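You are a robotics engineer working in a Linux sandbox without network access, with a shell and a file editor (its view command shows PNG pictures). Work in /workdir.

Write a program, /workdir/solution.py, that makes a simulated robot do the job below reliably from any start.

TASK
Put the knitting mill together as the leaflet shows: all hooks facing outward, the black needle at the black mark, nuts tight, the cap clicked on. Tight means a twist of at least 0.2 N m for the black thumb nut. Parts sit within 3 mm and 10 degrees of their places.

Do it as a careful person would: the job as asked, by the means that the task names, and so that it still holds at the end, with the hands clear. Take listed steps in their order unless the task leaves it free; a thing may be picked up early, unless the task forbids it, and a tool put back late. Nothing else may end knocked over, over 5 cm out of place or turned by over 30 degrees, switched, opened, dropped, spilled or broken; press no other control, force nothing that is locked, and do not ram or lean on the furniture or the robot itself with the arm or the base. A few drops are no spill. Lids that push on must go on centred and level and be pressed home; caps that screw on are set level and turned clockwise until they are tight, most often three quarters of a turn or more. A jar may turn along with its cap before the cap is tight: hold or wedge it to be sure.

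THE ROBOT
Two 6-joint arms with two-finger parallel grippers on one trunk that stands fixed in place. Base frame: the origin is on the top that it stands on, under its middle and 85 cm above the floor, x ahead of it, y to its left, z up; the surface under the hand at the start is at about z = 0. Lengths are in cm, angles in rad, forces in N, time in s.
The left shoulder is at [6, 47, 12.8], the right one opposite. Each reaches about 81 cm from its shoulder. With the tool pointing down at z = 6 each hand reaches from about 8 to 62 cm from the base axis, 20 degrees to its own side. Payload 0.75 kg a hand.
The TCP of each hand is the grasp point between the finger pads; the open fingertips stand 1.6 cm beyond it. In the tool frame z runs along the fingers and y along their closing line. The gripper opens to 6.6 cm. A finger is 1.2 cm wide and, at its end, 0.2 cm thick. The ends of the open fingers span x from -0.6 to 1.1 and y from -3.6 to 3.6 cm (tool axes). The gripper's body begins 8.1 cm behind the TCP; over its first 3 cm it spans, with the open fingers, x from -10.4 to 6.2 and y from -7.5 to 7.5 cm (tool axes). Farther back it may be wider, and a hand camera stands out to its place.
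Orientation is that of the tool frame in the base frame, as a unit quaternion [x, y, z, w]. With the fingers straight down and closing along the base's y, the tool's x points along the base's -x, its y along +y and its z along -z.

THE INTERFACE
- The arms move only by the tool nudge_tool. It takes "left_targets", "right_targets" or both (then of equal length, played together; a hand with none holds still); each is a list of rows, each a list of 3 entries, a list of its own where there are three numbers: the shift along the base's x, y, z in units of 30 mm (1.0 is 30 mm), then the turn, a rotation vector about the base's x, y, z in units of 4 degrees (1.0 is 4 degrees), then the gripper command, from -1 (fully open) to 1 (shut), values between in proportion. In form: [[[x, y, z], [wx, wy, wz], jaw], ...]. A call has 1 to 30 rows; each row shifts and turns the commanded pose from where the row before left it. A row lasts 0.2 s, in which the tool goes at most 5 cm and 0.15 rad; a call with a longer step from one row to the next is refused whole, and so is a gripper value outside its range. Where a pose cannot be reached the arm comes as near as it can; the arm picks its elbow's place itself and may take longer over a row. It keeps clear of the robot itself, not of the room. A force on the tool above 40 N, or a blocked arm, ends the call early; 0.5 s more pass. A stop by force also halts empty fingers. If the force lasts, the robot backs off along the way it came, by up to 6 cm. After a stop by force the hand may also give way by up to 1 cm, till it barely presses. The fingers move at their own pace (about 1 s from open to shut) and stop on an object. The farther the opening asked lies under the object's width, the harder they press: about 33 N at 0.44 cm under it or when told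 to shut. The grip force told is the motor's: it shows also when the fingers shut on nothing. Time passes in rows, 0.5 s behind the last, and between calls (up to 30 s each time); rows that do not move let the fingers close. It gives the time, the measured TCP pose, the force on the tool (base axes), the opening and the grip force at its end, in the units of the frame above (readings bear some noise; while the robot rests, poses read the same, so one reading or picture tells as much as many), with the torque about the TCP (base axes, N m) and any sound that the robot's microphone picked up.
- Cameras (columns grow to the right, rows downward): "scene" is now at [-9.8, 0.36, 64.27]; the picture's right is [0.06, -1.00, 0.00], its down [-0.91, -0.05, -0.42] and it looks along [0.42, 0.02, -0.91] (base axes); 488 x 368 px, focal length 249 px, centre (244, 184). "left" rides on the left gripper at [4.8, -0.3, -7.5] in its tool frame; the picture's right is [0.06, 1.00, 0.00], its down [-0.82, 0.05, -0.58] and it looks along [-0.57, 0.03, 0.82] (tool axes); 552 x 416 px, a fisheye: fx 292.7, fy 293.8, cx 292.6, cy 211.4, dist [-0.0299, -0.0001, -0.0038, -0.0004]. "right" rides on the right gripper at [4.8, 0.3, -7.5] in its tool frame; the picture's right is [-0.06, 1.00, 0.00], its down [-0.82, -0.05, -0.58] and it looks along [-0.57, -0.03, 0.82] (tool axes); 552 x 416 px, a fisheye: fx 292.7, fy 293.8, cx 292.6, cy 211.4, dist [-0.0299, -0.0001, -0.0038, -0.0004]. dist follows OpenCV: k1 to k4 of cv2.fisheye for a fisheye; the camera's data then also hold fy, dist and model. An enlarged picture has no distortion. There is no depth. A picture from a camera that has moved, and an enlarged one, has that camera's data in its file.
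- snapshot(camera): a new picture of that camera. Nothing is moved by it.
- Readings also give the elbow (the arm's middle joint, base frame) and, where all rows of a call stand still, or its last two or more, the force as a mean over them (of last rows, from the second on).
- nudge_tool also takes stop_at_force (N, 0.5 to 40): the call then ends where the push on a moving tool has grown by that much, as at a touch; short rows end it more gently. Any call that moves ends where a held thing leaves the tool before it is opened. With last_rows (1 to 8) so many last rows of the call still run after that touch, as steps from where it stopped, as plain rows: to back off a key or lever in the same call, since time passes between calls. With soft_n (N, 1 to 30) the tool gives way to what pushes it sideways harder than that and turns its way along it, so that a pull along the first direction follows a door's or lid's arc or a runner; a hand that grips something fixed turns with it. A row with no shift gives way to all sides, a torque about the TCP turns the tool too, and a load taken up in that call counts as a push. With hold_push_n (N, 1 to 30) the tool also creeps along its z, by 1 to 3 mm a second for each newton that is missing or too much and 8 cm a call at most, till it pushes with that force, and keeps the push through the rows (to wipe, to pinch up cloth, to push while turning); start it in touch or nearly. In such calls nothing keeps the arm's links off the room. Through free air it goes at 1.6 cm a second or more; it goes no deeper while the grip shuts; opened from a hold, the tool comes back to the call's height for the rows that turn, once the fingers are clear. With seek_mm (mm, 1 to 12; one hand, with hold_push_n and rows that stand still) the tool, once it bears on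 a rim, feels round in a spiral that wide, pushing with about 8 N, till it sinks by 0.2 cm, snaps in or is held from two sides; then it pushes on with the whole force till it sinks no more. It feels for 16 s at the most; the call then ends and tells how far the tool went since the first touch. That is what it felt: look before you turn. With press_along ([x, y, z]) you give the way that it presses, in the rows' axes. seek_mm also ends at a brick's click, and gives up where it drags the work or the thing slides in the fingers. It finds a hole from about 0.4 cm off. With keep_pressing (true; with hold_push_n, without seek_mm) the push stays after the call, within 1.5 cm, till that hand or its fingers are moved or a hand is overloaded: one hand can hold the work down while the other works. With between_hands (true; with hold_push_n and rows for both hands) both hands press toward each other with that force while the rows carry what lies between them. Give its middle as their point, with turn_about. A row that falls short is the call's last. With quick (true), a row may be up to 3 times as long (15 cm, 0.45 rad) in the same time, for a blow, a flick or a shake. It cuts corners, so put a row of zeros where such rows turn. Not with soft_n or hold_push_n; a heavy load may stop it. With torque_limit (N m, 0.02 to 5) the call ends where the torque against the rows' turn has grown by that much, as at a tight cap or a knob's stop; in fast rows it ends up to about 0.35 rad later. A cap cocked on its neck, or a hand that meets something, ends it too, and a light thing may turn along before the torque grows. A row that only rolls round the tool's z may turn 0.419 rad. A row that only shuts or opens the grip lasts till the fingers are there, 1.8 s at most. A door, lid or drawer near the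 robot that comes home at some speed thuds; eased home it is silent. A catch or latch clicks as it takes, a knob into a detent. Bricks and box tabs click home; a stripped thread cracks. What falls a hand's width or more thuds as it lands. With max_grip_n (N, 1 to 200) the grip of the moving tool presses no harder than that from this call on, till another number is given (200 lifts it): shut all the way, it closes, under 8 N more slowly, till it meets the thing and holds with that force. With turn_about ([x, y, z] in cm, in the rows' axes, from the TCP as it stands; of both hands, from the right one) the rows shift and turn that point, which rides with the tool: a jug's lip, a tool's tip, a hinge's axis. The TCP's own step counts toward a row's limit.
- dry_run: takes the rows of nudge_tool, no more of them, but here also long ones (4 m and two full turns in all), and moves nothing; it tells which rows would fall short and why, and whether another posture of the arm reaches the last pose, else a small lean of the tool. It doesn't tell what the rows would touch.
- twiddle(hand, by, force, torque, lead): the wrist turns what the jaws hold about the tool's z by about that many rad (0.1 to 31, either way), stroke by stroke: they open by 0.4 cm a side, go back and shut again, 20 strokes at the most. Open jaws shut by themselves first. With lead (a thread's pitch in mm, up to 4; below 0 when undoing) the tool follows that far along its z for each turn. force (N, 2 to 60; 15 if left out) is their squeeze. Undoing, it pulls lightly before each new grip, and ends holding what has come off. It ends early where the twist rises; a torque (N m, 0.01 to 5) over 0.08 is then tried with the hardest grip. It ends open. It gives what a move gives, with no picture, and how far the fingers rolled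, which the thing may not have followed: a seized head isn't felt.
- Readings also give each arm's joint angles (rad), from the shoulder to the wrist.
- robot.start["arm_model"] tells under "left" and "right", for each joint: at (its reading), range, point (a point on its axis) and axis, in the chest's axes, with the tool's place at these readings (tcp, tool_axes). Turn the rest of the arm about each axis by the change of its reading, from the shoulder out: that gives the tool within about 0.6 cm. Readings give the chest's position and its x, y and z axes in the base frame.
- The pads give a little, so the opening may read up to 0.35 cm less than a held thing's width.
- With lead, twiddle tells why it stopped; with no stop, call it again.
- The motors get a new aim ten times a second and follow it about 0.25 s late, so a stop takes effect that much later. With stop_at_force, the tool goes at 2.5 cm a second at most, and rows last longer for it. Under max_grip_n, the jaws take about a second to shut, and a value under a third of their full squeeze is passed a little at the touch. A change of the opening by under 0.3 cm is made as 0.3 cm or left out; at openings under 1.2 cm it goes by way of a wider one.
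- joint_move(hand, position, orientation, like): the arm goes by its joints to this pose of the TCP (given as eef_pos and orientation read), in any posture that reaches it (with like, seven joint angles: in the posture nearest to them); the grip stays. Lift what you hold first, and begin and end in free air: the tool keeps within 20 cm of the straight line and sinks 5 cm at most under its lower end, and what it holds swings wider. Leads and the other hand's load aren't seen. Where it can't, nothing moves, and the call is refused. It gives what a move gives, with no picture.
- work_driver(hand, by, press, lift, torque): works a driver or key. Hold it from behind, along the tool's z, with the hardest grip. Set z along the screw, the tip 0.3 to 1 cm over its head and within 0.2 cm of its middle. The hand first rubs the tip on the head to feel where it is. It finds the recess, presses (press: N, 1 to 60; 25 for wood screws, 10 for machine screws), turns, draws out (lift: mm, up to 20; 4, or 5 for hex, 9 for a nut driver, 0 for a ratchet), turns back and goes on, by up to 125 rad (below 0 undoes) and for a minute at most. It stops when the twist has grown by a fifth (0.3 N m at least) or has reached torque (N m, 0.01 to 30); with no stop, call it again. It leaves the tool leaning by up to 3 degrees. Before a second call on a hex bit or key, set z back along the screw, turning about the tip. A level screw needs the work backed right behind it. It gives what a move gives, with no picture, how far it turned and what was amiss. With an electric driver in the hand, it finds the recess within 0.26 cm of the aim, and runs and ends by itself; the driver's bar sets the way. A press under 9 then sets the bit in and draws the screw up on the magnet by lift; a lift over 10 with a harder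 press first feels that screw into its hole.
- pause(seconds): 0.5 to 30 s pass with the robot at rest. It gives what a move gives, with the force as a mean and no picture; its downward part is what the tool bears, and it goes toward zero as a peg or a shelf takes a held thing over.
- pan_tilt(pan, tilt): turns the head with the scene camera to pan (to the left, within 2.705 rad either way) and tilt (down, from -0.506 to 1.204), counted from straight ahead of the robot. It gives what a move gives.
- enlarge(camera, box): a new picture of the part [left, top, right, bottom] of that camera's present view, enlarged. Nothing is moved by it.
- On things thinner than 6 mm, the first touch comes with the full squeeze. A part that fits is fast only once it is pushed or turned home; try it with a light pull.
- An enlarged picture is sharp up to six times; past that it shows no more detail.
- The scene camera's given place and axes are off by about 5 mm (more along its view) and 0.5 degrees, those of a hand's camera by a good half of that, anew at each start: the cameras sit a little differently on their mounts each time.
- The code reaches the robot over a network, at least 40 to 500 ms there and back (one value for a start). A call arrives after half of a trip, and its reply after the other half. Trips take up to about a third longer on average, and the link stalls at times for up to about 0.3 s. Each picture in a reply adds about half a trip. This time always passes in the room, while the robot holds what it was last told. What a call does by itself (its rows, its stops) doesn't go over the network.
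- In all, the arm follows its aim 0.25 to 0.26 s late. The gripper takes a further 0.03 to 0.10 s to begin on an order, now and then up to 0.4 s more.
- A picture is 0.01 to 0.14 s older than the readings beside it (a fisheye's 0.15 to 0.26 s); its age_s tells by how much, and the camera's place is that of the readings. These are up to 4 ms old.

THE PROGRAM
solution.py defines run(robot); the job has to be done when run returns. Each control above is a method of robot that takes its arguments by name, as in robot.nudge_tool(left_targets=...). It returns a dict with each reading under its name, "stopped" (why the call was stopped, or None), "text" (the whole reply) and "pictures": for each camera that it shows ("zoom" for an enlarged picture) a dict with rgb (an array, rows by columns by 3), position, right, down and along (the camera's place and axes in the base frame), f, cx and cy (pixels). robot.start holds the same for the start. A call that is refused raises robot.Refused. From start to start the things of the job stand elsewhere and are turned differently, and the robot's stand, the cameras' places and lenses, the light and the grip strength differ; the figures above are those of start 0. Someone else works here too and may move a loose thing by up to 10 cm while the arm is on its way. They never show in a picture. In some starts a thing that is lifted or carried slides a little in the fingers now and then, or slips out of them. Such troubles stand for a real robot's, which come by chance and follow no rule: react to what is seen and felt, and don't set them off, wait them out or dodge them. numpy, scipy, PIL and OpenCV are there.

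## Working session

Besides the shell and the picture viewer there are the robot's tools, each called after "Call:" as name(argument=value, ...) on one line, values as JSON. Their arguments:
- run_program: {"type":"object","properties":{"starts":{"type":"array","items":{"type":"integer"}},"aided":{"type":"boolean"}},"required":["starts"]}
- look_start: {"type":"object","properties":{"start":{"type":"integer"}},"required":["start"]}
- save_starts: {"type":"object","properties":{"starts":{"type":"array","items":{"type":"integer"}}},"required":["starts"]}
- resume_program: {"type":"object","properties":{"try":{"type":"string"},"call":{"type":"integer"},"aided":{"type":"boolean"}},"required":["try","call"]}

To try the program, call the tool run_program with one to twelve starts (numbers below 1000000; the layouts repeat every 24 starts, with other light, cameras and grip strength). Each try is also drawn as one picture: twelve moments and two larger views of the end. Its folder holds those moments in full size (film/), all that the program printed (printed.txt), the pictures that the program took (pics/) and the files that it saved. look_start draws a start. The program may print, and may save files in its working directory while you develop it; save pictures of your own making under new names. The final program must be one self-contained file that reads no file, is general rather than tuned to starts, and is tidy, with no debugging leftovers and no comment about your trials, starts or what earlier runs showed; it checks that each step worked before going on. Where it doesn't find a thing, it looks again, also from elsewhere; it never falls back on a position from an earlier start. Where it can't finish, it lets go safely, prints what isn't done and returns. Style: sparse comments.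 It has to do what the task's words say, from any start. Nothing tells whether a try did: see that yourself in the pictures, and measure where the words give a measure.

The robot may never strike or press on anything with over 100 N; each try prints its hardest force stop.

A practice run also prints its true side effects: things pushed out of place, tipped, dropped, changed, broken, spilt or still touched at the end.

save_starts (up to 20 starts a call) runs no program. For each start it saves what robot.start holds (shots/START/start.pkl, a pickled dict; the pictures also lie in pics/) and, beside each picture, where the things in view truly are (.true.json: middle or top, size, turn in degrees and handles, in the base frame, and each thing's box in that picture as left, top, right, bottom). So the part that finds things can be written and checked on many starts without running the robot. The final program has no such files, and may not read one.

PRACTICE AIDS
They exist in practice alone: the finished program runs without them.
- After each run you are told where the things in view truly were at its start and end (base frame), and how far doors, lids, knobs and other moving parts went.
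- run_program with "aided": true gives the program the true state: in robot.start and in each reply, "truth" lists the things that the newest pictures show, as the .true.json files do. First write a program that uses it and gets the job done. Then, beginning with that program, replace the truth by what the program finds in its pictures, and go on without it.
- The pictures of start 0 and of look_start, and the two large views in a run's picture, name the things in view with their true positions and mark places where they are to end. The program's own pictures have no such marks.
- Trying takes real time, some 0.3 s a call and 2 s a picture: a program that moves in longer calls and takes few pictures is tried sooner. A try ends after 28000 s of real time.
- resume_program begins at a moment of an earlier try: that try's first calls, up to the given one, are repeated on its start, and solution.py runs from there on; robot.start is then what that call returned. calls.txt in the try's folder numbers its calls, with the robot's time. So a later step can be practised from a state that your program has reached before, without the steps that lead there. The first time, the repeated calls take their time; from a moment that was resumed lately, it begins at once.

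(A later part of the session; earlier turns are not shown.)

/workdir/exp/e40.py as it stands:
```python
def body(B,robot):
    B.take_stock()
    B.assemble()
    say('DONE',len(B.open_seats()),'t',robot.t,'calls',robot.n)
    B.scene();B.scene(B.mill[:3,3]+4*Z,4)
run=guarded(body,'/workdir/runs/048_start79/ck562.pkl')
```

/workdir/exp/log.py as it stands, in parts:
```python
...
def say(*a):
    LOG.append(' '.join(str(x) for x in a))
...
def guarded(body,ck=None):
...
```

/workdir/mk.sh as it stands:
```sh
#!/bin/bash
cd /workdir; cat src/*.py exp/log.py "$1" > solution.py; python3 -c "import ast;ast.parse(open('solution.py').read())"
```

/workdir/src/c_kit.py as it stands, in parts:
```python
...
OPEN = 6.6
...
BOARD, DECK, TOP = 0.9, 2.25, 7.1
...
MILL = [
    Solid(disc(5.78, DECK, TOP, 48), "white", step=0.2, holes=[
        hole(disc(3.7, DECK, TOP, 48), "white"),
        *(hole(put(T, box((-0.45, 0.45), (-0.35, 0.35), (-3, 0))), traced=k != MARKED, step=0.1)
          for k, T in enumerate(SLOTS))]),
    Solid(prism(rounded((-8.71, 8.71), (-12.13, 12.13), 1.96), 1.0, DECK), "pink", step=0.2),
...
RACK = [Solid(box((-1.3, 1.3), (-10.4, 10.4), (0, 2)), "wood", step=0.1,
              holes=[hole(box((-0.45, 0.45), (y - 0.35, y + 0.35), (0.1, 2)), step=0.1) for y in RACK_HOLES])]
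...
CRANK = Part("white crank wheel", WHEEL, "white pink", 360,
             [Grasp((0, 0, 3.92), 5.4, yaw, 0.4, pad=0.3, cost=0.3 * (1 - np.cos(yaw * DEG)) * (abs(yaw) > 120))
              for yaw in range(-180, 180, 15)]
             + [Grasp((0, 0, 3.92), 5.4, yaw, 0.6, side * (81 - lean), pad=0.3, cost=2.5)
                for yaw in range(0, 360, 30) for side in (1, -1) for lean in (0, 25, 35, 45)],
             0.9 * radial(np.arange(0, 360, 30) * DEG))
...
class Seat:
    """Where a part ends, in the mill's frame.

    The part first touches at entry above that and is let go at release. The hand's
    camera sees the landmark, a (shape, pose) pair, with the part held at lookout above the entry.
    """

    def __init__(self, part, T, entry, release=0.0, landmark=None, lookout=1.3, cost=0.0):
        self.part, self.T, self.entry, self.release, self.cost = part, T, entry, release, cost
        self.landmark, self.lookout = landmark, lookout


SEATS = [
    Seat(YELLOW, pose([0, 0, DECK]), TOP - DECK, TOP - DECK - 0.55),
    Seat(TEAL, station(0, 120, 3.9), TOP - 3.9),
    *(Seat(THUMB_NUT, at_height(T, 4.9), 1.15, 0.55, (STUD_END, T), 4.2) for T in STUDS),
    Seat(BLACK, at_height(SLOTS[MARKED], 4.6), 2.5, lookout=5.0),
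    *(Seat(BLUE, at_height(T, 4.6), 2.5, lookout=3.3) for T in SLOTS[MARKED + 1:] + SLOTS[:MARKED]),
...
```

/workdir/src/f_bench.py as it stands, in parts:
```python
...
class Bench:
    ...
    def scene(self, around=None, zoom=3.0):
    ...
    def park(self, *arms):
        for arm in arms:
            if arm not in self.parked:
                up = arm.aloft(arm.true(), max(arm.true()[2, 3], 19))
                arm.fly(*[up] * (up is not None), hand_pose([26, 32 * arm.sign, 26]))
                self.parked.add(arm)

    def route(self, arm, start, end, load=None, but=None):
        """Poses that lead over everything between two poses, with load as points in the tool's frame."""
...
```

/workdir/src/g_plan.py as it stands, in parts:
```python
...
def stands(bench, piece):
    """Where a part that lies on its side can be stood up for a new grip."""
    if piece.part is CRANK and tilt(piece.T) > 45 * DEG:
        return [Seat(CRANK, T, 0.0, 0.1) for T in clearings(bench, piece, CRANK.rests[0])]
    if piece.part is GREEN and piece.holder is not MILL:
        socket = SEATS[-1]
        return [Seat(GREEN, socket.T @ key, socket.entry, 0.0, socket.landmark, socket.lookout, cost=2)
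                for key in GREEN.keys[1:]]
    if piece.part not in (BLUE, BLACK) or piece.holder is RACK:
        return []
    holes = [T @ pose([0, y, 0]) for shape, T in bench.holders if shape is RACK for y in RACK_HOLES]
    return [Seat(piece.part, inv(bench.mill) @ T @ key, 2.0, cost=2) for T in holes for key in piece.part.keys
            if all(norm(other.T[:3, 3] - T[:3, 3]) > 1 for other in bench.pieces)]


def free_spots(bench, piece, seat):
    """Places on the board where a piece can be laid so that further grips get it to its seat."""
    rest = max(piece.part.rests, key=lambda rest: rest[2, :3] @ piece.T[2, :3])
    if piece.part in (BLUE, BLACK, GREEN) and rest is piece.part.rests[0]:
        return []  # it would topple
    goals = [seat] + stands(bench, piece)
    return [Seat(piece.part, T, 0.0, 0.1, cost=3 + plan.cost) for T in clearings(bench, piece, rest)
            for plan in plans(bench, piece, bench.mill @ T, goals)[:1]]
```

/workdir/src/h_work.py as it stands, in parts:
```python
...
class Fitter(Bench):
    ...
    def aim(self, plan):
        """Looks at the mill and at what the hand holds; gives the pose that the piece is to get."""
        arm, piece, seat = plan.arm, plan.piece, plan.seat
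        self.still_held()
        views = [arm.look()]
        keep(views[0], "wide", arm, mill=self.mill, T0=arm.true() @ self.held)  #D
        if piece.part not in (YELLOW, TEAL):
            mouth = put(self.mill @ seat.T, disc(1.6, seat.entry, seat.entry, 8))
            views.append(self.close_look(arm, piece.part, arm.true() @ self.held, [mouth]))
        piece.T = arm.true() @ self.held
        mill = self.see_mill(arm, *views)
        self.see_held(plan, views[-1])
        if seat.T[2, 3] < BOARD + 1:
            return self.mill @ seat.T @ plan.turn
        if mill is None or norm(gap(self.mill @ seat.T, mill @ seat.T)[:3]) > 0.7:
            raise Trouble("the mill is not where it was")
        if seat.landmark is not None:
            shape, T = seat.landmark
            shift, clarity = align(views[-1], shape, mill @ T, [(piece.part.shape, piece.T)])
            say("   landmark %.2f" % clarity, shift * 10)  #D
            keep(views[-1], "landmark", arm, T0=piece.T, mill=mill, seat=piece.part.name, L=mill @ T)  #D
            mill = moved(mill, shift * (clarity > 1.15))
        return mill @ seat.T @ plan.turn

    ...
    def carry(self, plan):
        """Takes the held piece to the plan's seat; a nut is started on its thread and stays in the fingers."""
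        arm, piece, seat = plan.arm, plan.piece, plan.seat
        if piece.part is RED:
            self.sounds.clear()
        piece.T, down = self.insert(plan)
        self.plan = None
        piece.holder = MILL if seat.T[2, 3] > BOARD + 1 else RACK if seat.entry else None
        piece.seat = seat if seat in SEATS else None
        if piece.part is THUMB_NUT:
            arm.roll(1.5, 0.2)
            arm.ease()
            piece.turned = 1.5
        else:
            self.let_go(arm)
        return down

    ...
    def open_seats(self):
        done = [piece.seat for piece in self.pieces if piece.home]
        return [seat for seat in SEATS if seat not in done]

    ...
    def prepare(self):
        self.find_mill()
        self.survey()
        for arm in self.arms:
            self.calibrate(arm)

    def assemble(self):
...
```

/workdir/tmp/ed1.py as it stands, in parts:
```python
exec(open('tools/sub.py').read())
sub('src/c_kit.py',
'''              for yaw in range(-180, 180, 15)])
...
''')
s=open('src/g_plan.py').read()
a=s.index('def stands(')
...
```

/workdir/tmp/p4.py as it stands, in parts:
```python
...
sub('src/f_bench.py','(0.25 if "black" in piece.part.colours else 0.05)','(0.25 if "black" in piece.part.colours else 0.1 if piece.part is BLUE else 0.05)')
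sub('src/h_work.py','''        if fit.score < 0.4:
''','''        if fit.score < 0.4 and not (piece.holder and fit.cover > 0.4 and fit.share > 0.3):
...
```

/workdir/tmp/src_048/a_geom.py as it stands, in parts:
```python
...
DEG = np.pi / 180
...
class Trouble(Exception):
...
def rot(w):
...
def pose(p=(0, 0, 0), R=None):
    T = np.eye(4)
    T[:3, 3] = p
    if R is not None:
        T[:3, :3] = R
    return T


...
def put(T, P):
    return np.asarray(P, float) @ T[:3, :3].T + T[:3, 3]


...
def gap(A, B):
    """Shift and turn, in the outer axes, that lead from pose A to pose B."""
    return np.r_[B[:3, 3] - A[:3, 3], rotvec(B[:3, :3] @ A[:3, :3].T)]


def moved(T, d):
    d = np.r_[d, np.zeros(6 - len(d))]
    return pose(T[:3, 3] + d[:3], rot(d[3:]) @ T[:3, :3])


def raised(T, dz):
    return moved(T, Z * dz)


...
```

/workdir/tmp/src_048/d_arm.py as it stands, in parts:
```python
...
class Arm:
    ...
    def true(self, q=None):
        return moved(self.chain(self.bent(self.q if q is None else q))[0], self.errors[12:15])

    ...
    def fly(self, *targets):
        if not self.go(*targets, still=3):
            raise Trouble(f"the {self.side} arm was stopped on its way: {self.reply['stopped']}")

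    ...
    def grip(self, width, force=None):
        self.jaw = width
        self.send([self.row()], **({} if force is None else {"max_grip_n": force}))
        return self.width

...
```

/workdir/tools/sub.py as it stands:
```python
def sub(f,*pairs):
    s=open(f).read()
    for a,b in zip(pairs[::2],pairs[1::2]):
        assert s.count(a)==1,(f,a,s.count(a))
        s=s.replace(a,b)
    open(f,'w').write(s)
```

View /workdir/tmp/m.png

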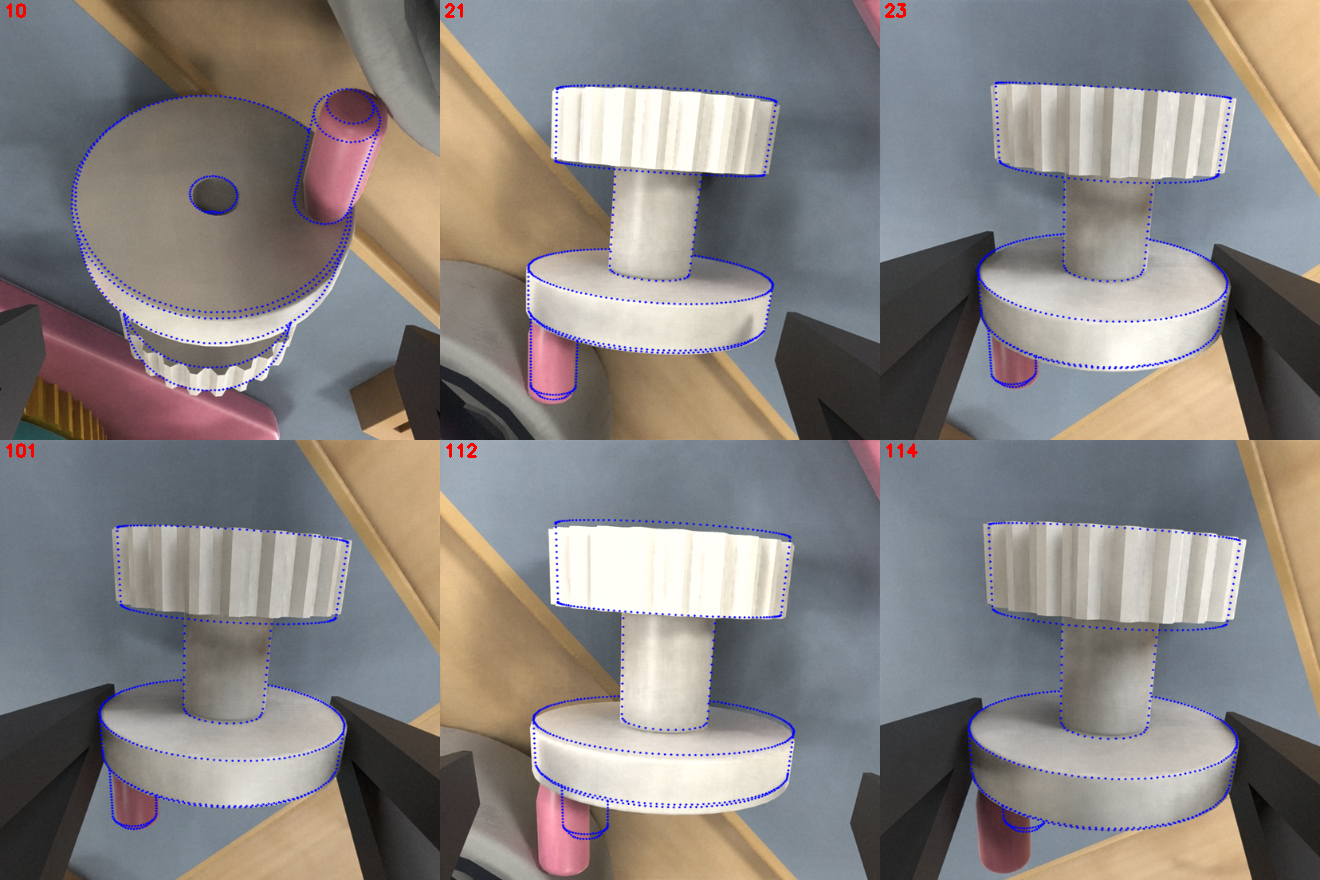

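```bash
cd /workdir && cat > tmp/ed3.py <<'E'
exec(open('tools/sub.py').read())
sub('src/c_kit.py',
'''    """Where a part ends, in the mill's frame.
''','''    """Where a part is put, in the mill's frame: on the mill, in a rack or, with no holder, on the board.
''',
'''lookout=1.3, cost=0.0):''','''lookout=1.3, cost=0.0, holder=MILL):''',
'''        self.landmark, self.lookout = landmark, lookout''','''        self.landmark, self.lookout, self.holder = landmark, lookout, holder''')
sub('src/g_plan.py',
'''Seat(CRANK, T, 0.0, 0.1) for''','''Seat(CRANK, T, 0.0, 0.1, holder=None) for''',
'''2.0, cost=2) for T in holes for key in piece.part.keys
            if all(''','''2.0, cost=2, holder=RACK)
            for T in holes for key in piece.part.keys if all(''',
'''cost=3 + plan.cost) for''','''cost=3 + plan.cost, holder=None) for''')
sub('src/h_work.py',
'''        if seat.T[2, 3] < BOARD + 1:
''','''        if seat.holder is not MILL:
''',
'''        piece.holder = MILL if seat.T[2, 3] > BOARD + 1 else RACK if seat.entry else None
        piece.seat = seat if seat in SEATS else None
''','''        piece.holder, piece.seat = seat.holder, seat if seat in SEATS else None
''')
E
python3 tmp/ed3.py; ./mk.sh exp/e40.py
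```

```text
(no output)
```

Call:
resume_program(try="runs/048_start79", call=562)

```text
start 79: the program ran to its end; ended at 1299 s after 172 calls; force stops 0; side effects: none; picture: runs/050_start79/film.png
truly, at the start (base frame, cm): yellow gear ring middle [22.8, 37.4, 1.3], turned 39.0 degrees; teal clamp ring middle [24.8, -24.0, 1.4], turned -50.0 degrees; black hook needle middle [11.1, 21.4, 4.5], turned 180.0 degrees; blue hook needle middle [11.0, 17.8, 4.5], turned 180.0 degrees; blue hook needle middle [11.0, 14.2, 4.5], turned 180.0 degrees; blue hook needle middle [11.0, -14.2, 4.5], turned 180.0 degrees; blue hook needle middle [11.0, -17.8, 4.5], turned 180.0 degrees; blue hook needle middle [11.0, -21.4, 4.5], turned 180.0 degrees; blue hook needle middle [11.0, -25.0, 4.5], turned 180.0 degrees; blue hook needle middle [11.0, -28.6, 4.5], turned 180.0 degrees; blue hook needle middle [11.0, -32.2, 4.5], turned 180.0 degrees; blue hook needle middle [11.1, 32.2, 4.5], turned 180.0 degrees; blue hook needle middle [11.1, 28.6, 4.5], turned 180.0 degrees; blue hook needle middle [11.1, 25.0, 4.5], turned 180.0 degrees; white crank wheel middle [10.9, -2.8, 4.2], turned -90.0 degrees; green yarn guide middle [24.6, 15.3, 1.5], turned -111.0 degrees
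truly, at the end (base frame, cm): yellow gear ring middle [23.7, -0.1, 3.0], turned -46.0 degrees; teal clamp ring middle [23.7, 0.1, 4.4], turned -61.0 degrees; black hook needle middle [18.6, 0.1, 8.1], turned 179.0 degrees; blue hook needle middle [26.4, 4.2, 8.1], turned 59.0 degrees; blue hook needle middle [28.2, 2.4, 8.1], turned 28.0 degrees; blue hook needle middle [28.8, -0.1, 8.1], turned -2.0 degrees; blue hook needle middle [28.0, -2.7, 8.1], turned -32.0 degrees; blue hook needle middle [26.2, -4.4, 8.1], turned -62.0 degrees; blue hook needle middle [23.6, -5.1, 8.1], turned -91.0 degrees; blue hook needle middle [21.1, -4.4, 8.1], turned -121.0 degrees; blue hook needle middle [19.3, -2.5, 8.1], turned -152.0 degrees; blue hook needle middle [19.5, 2.6, 8.1], turned 148.0 degrees; blue hook needle middle [21.3, 4.4, 8.1], turned 118.0 degrees; blue hook needle middle [23.9, 5.0, 8.1], turned 89.0 degrees; white crank wheel middle [17.5, -7.0, 5.6], turned -92.0 degrees; green yarn guide middle [30.2, 4.2, 6.6], turned 34.0 degrees
```

```bash
cd /workdir; grep -vE 'review|scene\]|meets robot|  rack|track|sink|^(white|red|green)' runs/050_start79/log.txt | cut -c1-200
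```

```text
  spot white crank wheel 0.94 [17.48 -6.85  5.42]
  spot red cap 0.96 [  3.55 -11.44   1.03]
  spot green yarn guide 0.89 [24.5  15.49  1.44]
# ck seat 16 call 576
== 16 white crank wheel right cost 0.32 t 1023.3 call 576  yaw/lean [(30, 2), (28, 0)]
   [10 white crank wheel]
  leaning 0.87 against 0.87
  inspect 0.87 0.52 1.00 [-0.4 -0.1  0.2 -0.9  0.9 -0.2]
  at grasp [ 0.1  0.2 -0.6 -0.1  0.2  0.1]
  width 5.23 [ 0.2  0.4 -0.8 -0.   0.1  0.1]
   [11 wide]
   [12 white crank wheel]
   mill 0.64 n 307 [-0.5  0.1  0.1 -0.1  0.4 -0.1]
  in hand 0.80 0.43 [-0.4  0.9  0.   0.8  0.1 -1.2] slid 0.80 [-0.3  0.9  0.1  0.8  0.1 -1.4] width 5.23
   lower 5.10 [-0.2 -0.5 51.5  0.1  0.  -0. ] [1.2, 1.3, 5.1] []
   lower 4.00 [ 0.6 -0.4 41.3  0.1 -0.  -0.1] [1.4, 1.5, 4.7] []
   lower 2.90 [ 0.9 -0.4 30.5  0.4 -0.1  0.1] [0.5, 2.3, 5.4] []
   lower 1.80 [ 0.9 -0.2 19.3 -0.1  0.   0.1] [0.1, -1.1, 4.8] []
   lower 0.70 [ 1.  -0.   8.3 -0.  -0.   0. ] [0.1, 0.8, 6.1] []
   lower 0.00 [ 1.2  0.   1.8 -0.1 -0.1 -0. ] [0.5, 0.8, 6.4] []
   lower -0.30 [ 0.8  0.4 -0.2 -0.1 -0.1 -0. ] [1.3, 1.8, 11.7] []
   [13 white crank wheel]
   margin []
  check 0.89 0.57 1.00 [ 0.5 -0.2 -0.4 -0.3 -0.7  1.9]
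# ck seat 17 call 601
== 17 red cap right cost 3.08 t 1076.0 call 602  yaw/lean [(176, 40), (-82, 50)]
   [14 red cap]
  inspect 0.86 0.59 0.91 [ 2.5  0.  -1.4  0.1 -0.   0. ]
  at grasp [-0.4 -0.8 -1.2 -0.   0.   0.1]
  width 1.64 [-0.8 -1.3 -1.  -0.2  0.4  0.1]
   [15 wide]
   [16 red cap]
   mill 0.56 n 227 [ 2.1 -0.2  0.3 -0.4  0.  -0.1]
  in hand 0.61 0.28 [ 0.  -0.2  0.1  1.   0.2  0.1] slid 0.63 [ 0.  -0.1  0.2  1.2  0.3  0.2] width 1.6
   landmark 1.71 [-0.2  0.   0. ]
   [17 landmark]
   lower 0.65 [ 0.2  0.3  6.2 -0.2 -0.3  0.3] [3.2, 0.0, 4.6] []
   lower 0.30 [-0.3  0.1  2.3 -0.3 -0.2  0.4] [-2.5, 0.1, 3.6] []
   lower 0.00 [ 0.6  0.3  1.1 -0.1 -0.1  0.2] [0.9, -1.0, 6.8] []
   [18 red cap]
   margin []
  check 0.69 0.42 0.77 [ 0.2 -0.3  2.  -0.2 -0.2  0.8]
   mill 0.69 n 179 [ 0.3 -0.4 -0.9 -0.1  0.7 -0.2]
   [19 red cap]
   margin []
  check 0.71 0.44 0.80 [-0.2 -0.6  2.   0.2  0.3  0.8]
   press 0 [-0.7  0.5  0.6  0.2 -0.4 -0.1] [1.1, 2.0, 8.0]
   press 4 [-0.5  0.8  0.7  0.2 -0.4 -0.1] [-3.4, -11.2, 2.5]
   press 8 [-0.6  0.7  0.7  0.  -0.  -0.1] [-4.6, -10.4, 6.7]
   press 12 [-0.7  0.7  0.7  0.  -0.   0. ] [2.3, 9.9, 5.5]
   press 16 [-0.7  0.8  0.6  0.3 -0.   0. ] [3.2, 10.6, 10.2]
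   HEARD snap
   press 20 [-0.8  0.4 -0.3  0.   0.  -0. ] [-1.7, -5.6, 16.9]
# ck seat 18 call 642
  spot orange row counter 0.38 [18.55 -3.13  3.5 ]
  spot orange row counter 0.88 [ 1.92 13.1   1.26]
== 18 orange row counter left cost 0.40 t 1156.0 call 655  yaw/lean [(-129, 0), (-92, 0)]
   [31 orange row counter]
  inspect 0.98 0.92 0.98 [ 0.   0.4  0.2  0.   0.1 -0.2]
  at grasp [ 0.3  0.4 -0.6  0.  -0.2  0.4]
  width 1.91 [ 0.3  0.4 -1.   0.  -0.2  0.4]
   [32 wide]
   [33 orange row counter]
   mill 0.69 n 182 [-0.5 -0.1  0.1 -0.5 -0.4 -0.1]
  in hand 0.95 0.79 [-0.   0.1 -0.1 -0.1  0.1 -0.2] slid 0.95 [-0.   0.1 -0.1 -0.1  0.1 -0.2] width 1.91
   landmark 1.82 [0.6 0.2 0. ]
   [34 landmark]
   lower 0.40 [-0.   0.3  4.  -0.1 -0.2  0.3] [0.9, -1.7, 5.7] []
   lower 0.00 [-0.4 -0.   0.8 -0.3 -0.1  0.1] [0.5, -3.4, 11.4] []
   lower -0.30 [-0.2 -0.5  0.7 -0.3 -0.1 -0.2] [-9.8, 15.0, 10.4] []
   [35 orange row counter]
   margin []
  check 0.89 0.84 0.93 [-0.  -0.2  0.6  0.3  0.2  0. ]
# ck seat 19 call 675
== 19 green yarn guide left cost 3.55 t 1194.1 call 675 staged yaw/lean [(-22, 40), (33, 50)]
   [36 green yarn guide]
  inspect 0.98 0.80 0.98 [-1.  -1.1 -0.9  1.8 -0.8 -0.3]
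  at grasp [ 0.6 -0.2  0.2 -0.2  0.   0.1]
  width 0.9 [-0.2 -0.3  0.   0.2  0.  -0.3]
   [37 wide]
   [38 green yarn guide]
   mill 0.50 n 244 [ 0.3  1.  -0.9  0.2 -0.3 -0.1]
  in hand 0.84 0.58 [ 0.3 -0.5  0.4 -0.  -0.3 -0.5] slid 0.84 [ 0.3 -0.5  0.4 -0.  -0.3 -0.5] width 0.9
   landmark 2.62 [-0.4  0.   0. ]
   [39 landmark]
   lower 1.75 [ 0.3 -0.7 20.7 -0.2 -0.3 -0.1] [2.6, -1.4, 4.3] []
   lower 0.65 [ 0.6 -0.2 10.4 -0.2 -0.2 -0.1] [0.7, -0.8, 5.1] []
   lower 0.00 [ 0.7 -0.5  3.4 -0.2 -0.2  0. ] [2.9, -2.0, 4.7] []
   lower -0.30 [ 0.7 -0.5  0.2 -0.2 -0.1  0. ] [2.1, -1.6, 4.5] []
# ck seat 19 call 698
== 19 green yarn guide left cost 1.72 t 1240.3 call 698  yaw/lean [(-57, 15), (33, 15)]
   [40 green yarn guide]
   margin [0.44, 0.37, 0.44]
  inspect 0.80 0.49 0.93 [-0.3  1.2 -1.4  0.6  0.4  0.5]
  at grasp [-0.4  0.5  2.  -0.1  0.   0.1]
  width 0.94 [-0.1  0.5  0.9 -0.2 -0.2  0. ]
   [41 wide]
   [42 green yarn guide]
   mill 0.71 n 262 [ 1.5 -0.1 -2.2  0.3 -0.9  0. ]
  in hand 0.82 0.57 [-2.4  0.2 -1.1  0.2  1.4 -0. ] slid 0.82 [-2.4  0.2 -1.2  0.2  1.3 -0.1] width 0.94
   landmark 2.84 [0.2 0.4 0. ]
   [43 landmark]
   lower 1.75 [-0.4 -0.2 19.1 -0.2  0.1 -0.2] [2.2, -4.7, 4.1] []
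   lower 0.65 [-0.7  0.1  9.3 -0.4 -0.   0.1] [1.3, -3.8, 5.7] []
   lower 0.00 [-0.6  0.1  4.6 -0.5 -0.1  0. ] [0.9, -2.7, 5.4] []
   lower -0.30 [-0.4 -0.8  1.7 -0.5 -0.1  0. ] [-1.0, 0.6, 4.3] []
   [44 green yarn guide]
   margin [0.41, 0.36, 0.42]
  check 0.79 0.48 0.89 [-1.  -0.9 -1.7 -0.4  0.7  0.1]
DONE 0 t 1293.8 calls 732
```

View /workdir/runs/050_start79/film.png

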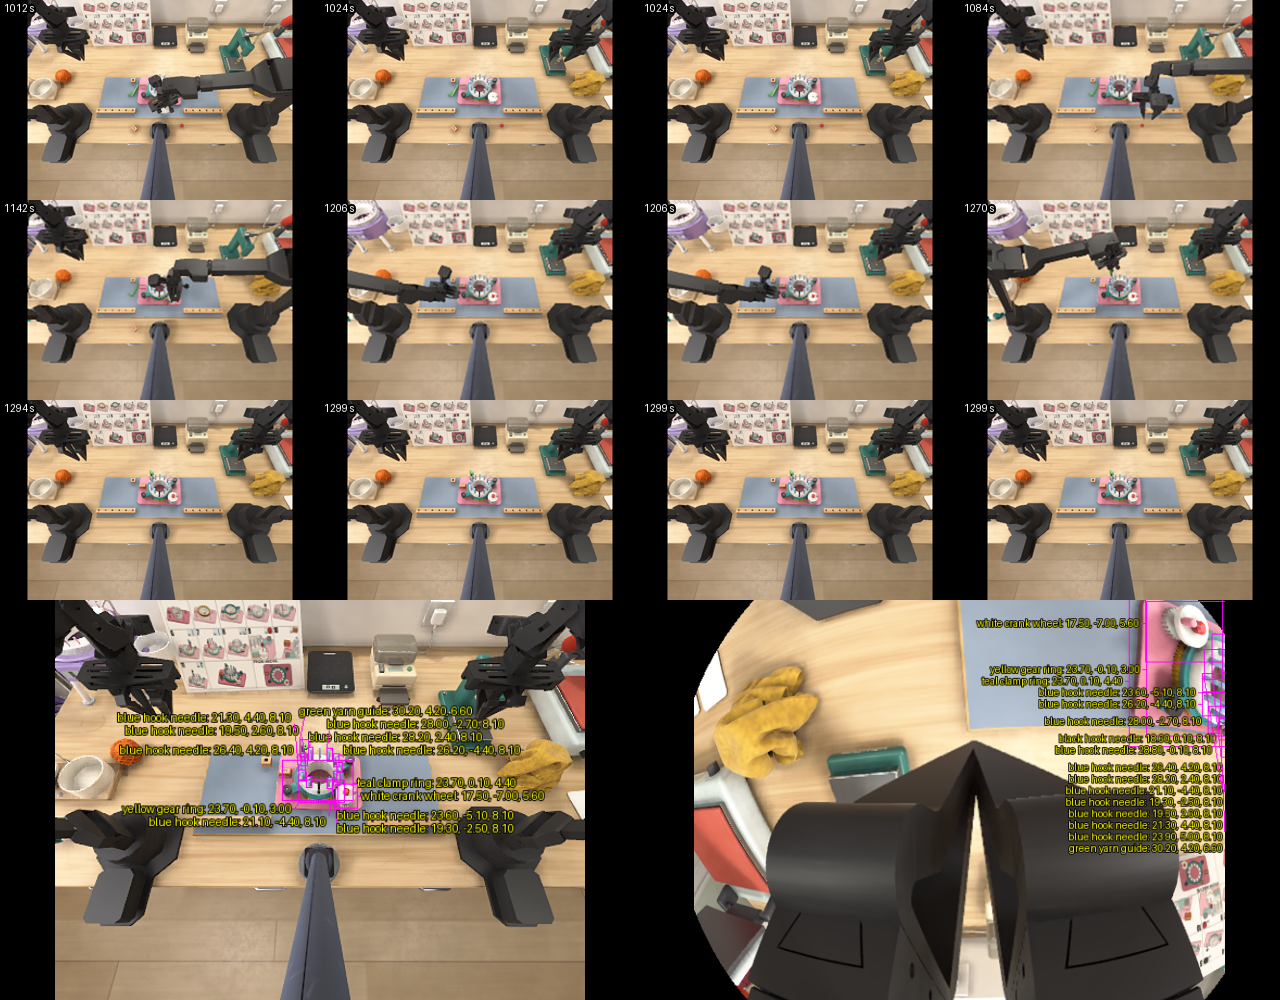

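```bash
cd /workdir && grep -E 'spot (red|orange)' runs/048_start79/log.txt | head -6; for d in runs/048_start*; do echo $d $(grep -E 'spot (red|orange)' $d/log.txt | head -3 | cut -c8-70 | tr '\n' ' '); done; head -12 exp/e35.py; cat > exp/e41.py <<'E'
WANT=SEATS[16:17];DROPS={}
def setup(k): DROPS[CRANK.name]=[((0.0,0.25,0.5,0.75,0.9)[k%5],(13.2,13.2,9,6)[k//5%4])]
TRAVEL=Fitter.travel
def dropping(self,arm,end,load=None,but=None):
    if load is not None and self.plan is not None and DROPS.get(self.plan.piece.part.name):
        s,z=DROPS[self.plan.piece.part.name].pop(0)
        self.park(*(o for o in self.arms if o is not arm));self.parked.discard(arm)
        a,b,_=self.route(arm,arm.true(),end,load,but)
        z=max(z,9) if s>.1 else z
        T=moved(a,gap(a,b)*s);T=raised(T,z-(T@self.held)[2,3]);arm.fly(a,T)
        arm.fly(T@pose(R=rot(Y*(25 if int(s*100)%2 else -25)*DEG)));say('== DROP',s,put(T@self.held,self.plan.piece.part.middle))
        arm.grip(min(OPEN,arm.width+0.6));arm.grip(0)
        raise Trouble('dropped')
    return TRAVEL(self,arm,end,load,but)
Fitter.travel=dropping
Fitter.open_seats=lambda self:[s for s in WANT if s not in [p.seat for p in self.pieces if p.home]]
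def body(B,robot):
    setup(int(abs(robot.start['left_eef_pos'][0])*100))
    B.prepare()
    B.assemble()
    say('DONE',len(B.open_seats()),'t',robot.t,'calls',robot.n)
    B.scene();B.scene(B.mill[:3,3]+4*Z,4)
run=guarded(body)
E
./mk.sh exp/e41.py
```

```text
  spot red cap 0.96 [  3.54 -11.44   1.07]
  spot red cap 0.96 [  3.55 -11.44   1.07]
  spot orange row counter 0.31 [19.05 -3.76  3.35]
  spot red cap 0.96 [  3.55 -11.44   1.07]
  spot orange row counter 0.37 [19.68 -3.54  3.33]
  spot orange row counter 0.32 [19.64 -3.52  3.36]
runs/048_start76 red cap 0.92 [13.01 -7.67 1.54] orange row counter 0.94 [ 1.29 34.41 1.12]
runs/048_start77 red cap 0.94 [10.8 -9.55 1.57] orange row counter 0.94 [ 1.65 29.01 1.02]
runs/048_start78 red cap 0.95 [ 8.28 -11.92 1.45] orange row counter 0.93 [ 2.19 28.61 1.32]
runs/048_start79 red cap 0.96 [ 3.54 -11.44 1.07] red cap 0.96 [ 3.55 -11.44 1.07] orange row counter 0.31 [19.05 -3.76 3.35]
runs/048_start80 red cap 0.93 [ 11.3 -10.07 1.45] orange row counter 0.95 [ 2.45 29.78 1.03]
runs/048_start81 red cap 0.93 [10.82 -9.96 1.53] orange row counter 0.93 [ 0.95 32.66 1.1 ]
runs/048_start82 red cap 0.94 [11.3 -9.62 1.46] orange row counter 0.93 [ 2.16 18.96 1.2 ]
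runs/048_start83 red cap 0.95 [ 8.49 -10.29 1.35] orange row counter 0.93 [-0.27 18.75 1. ]
runs/048_start84 red cap 0.94 [ 10. -10.73 1.47] orange row counter 0.94 [ 1.07 25.28 1.16]
runs/048_start85 red cap 0.93 [11.7 -8.36 1.5 ] orange row counter 0.94 [ 3.8 17.16 1.07] red cap 0.93 [11.69 -8.36 1.52]
runs/048_start86 red cap 0.93 [12.04 -8.82 1.45] orange row counter 0.33 [19.88 -2.62 3.67] orange row counter 0.27 [19.55 -2. 3.6 ]
runs/048_start87 red cap 0.93 [ 8.4 -11.32 1.51] orange row counter 0.94 [ 3.51 20.99 1.05]
WANT=[SEATS[19]]
Fitter.open_seats=lambda self:[s for s in WANT if s not in [p.seat for p in self.pieces if p.home]]
def body(B,robot):
    B.prepare()
    B.assemble()
    say('DONE',len(B.open_seats()),'t',robot.t,'calls',robot.n)
    B.scene();B.scene(B.mill[:3,3]+4*Z,4)
run=guarded(body)
```

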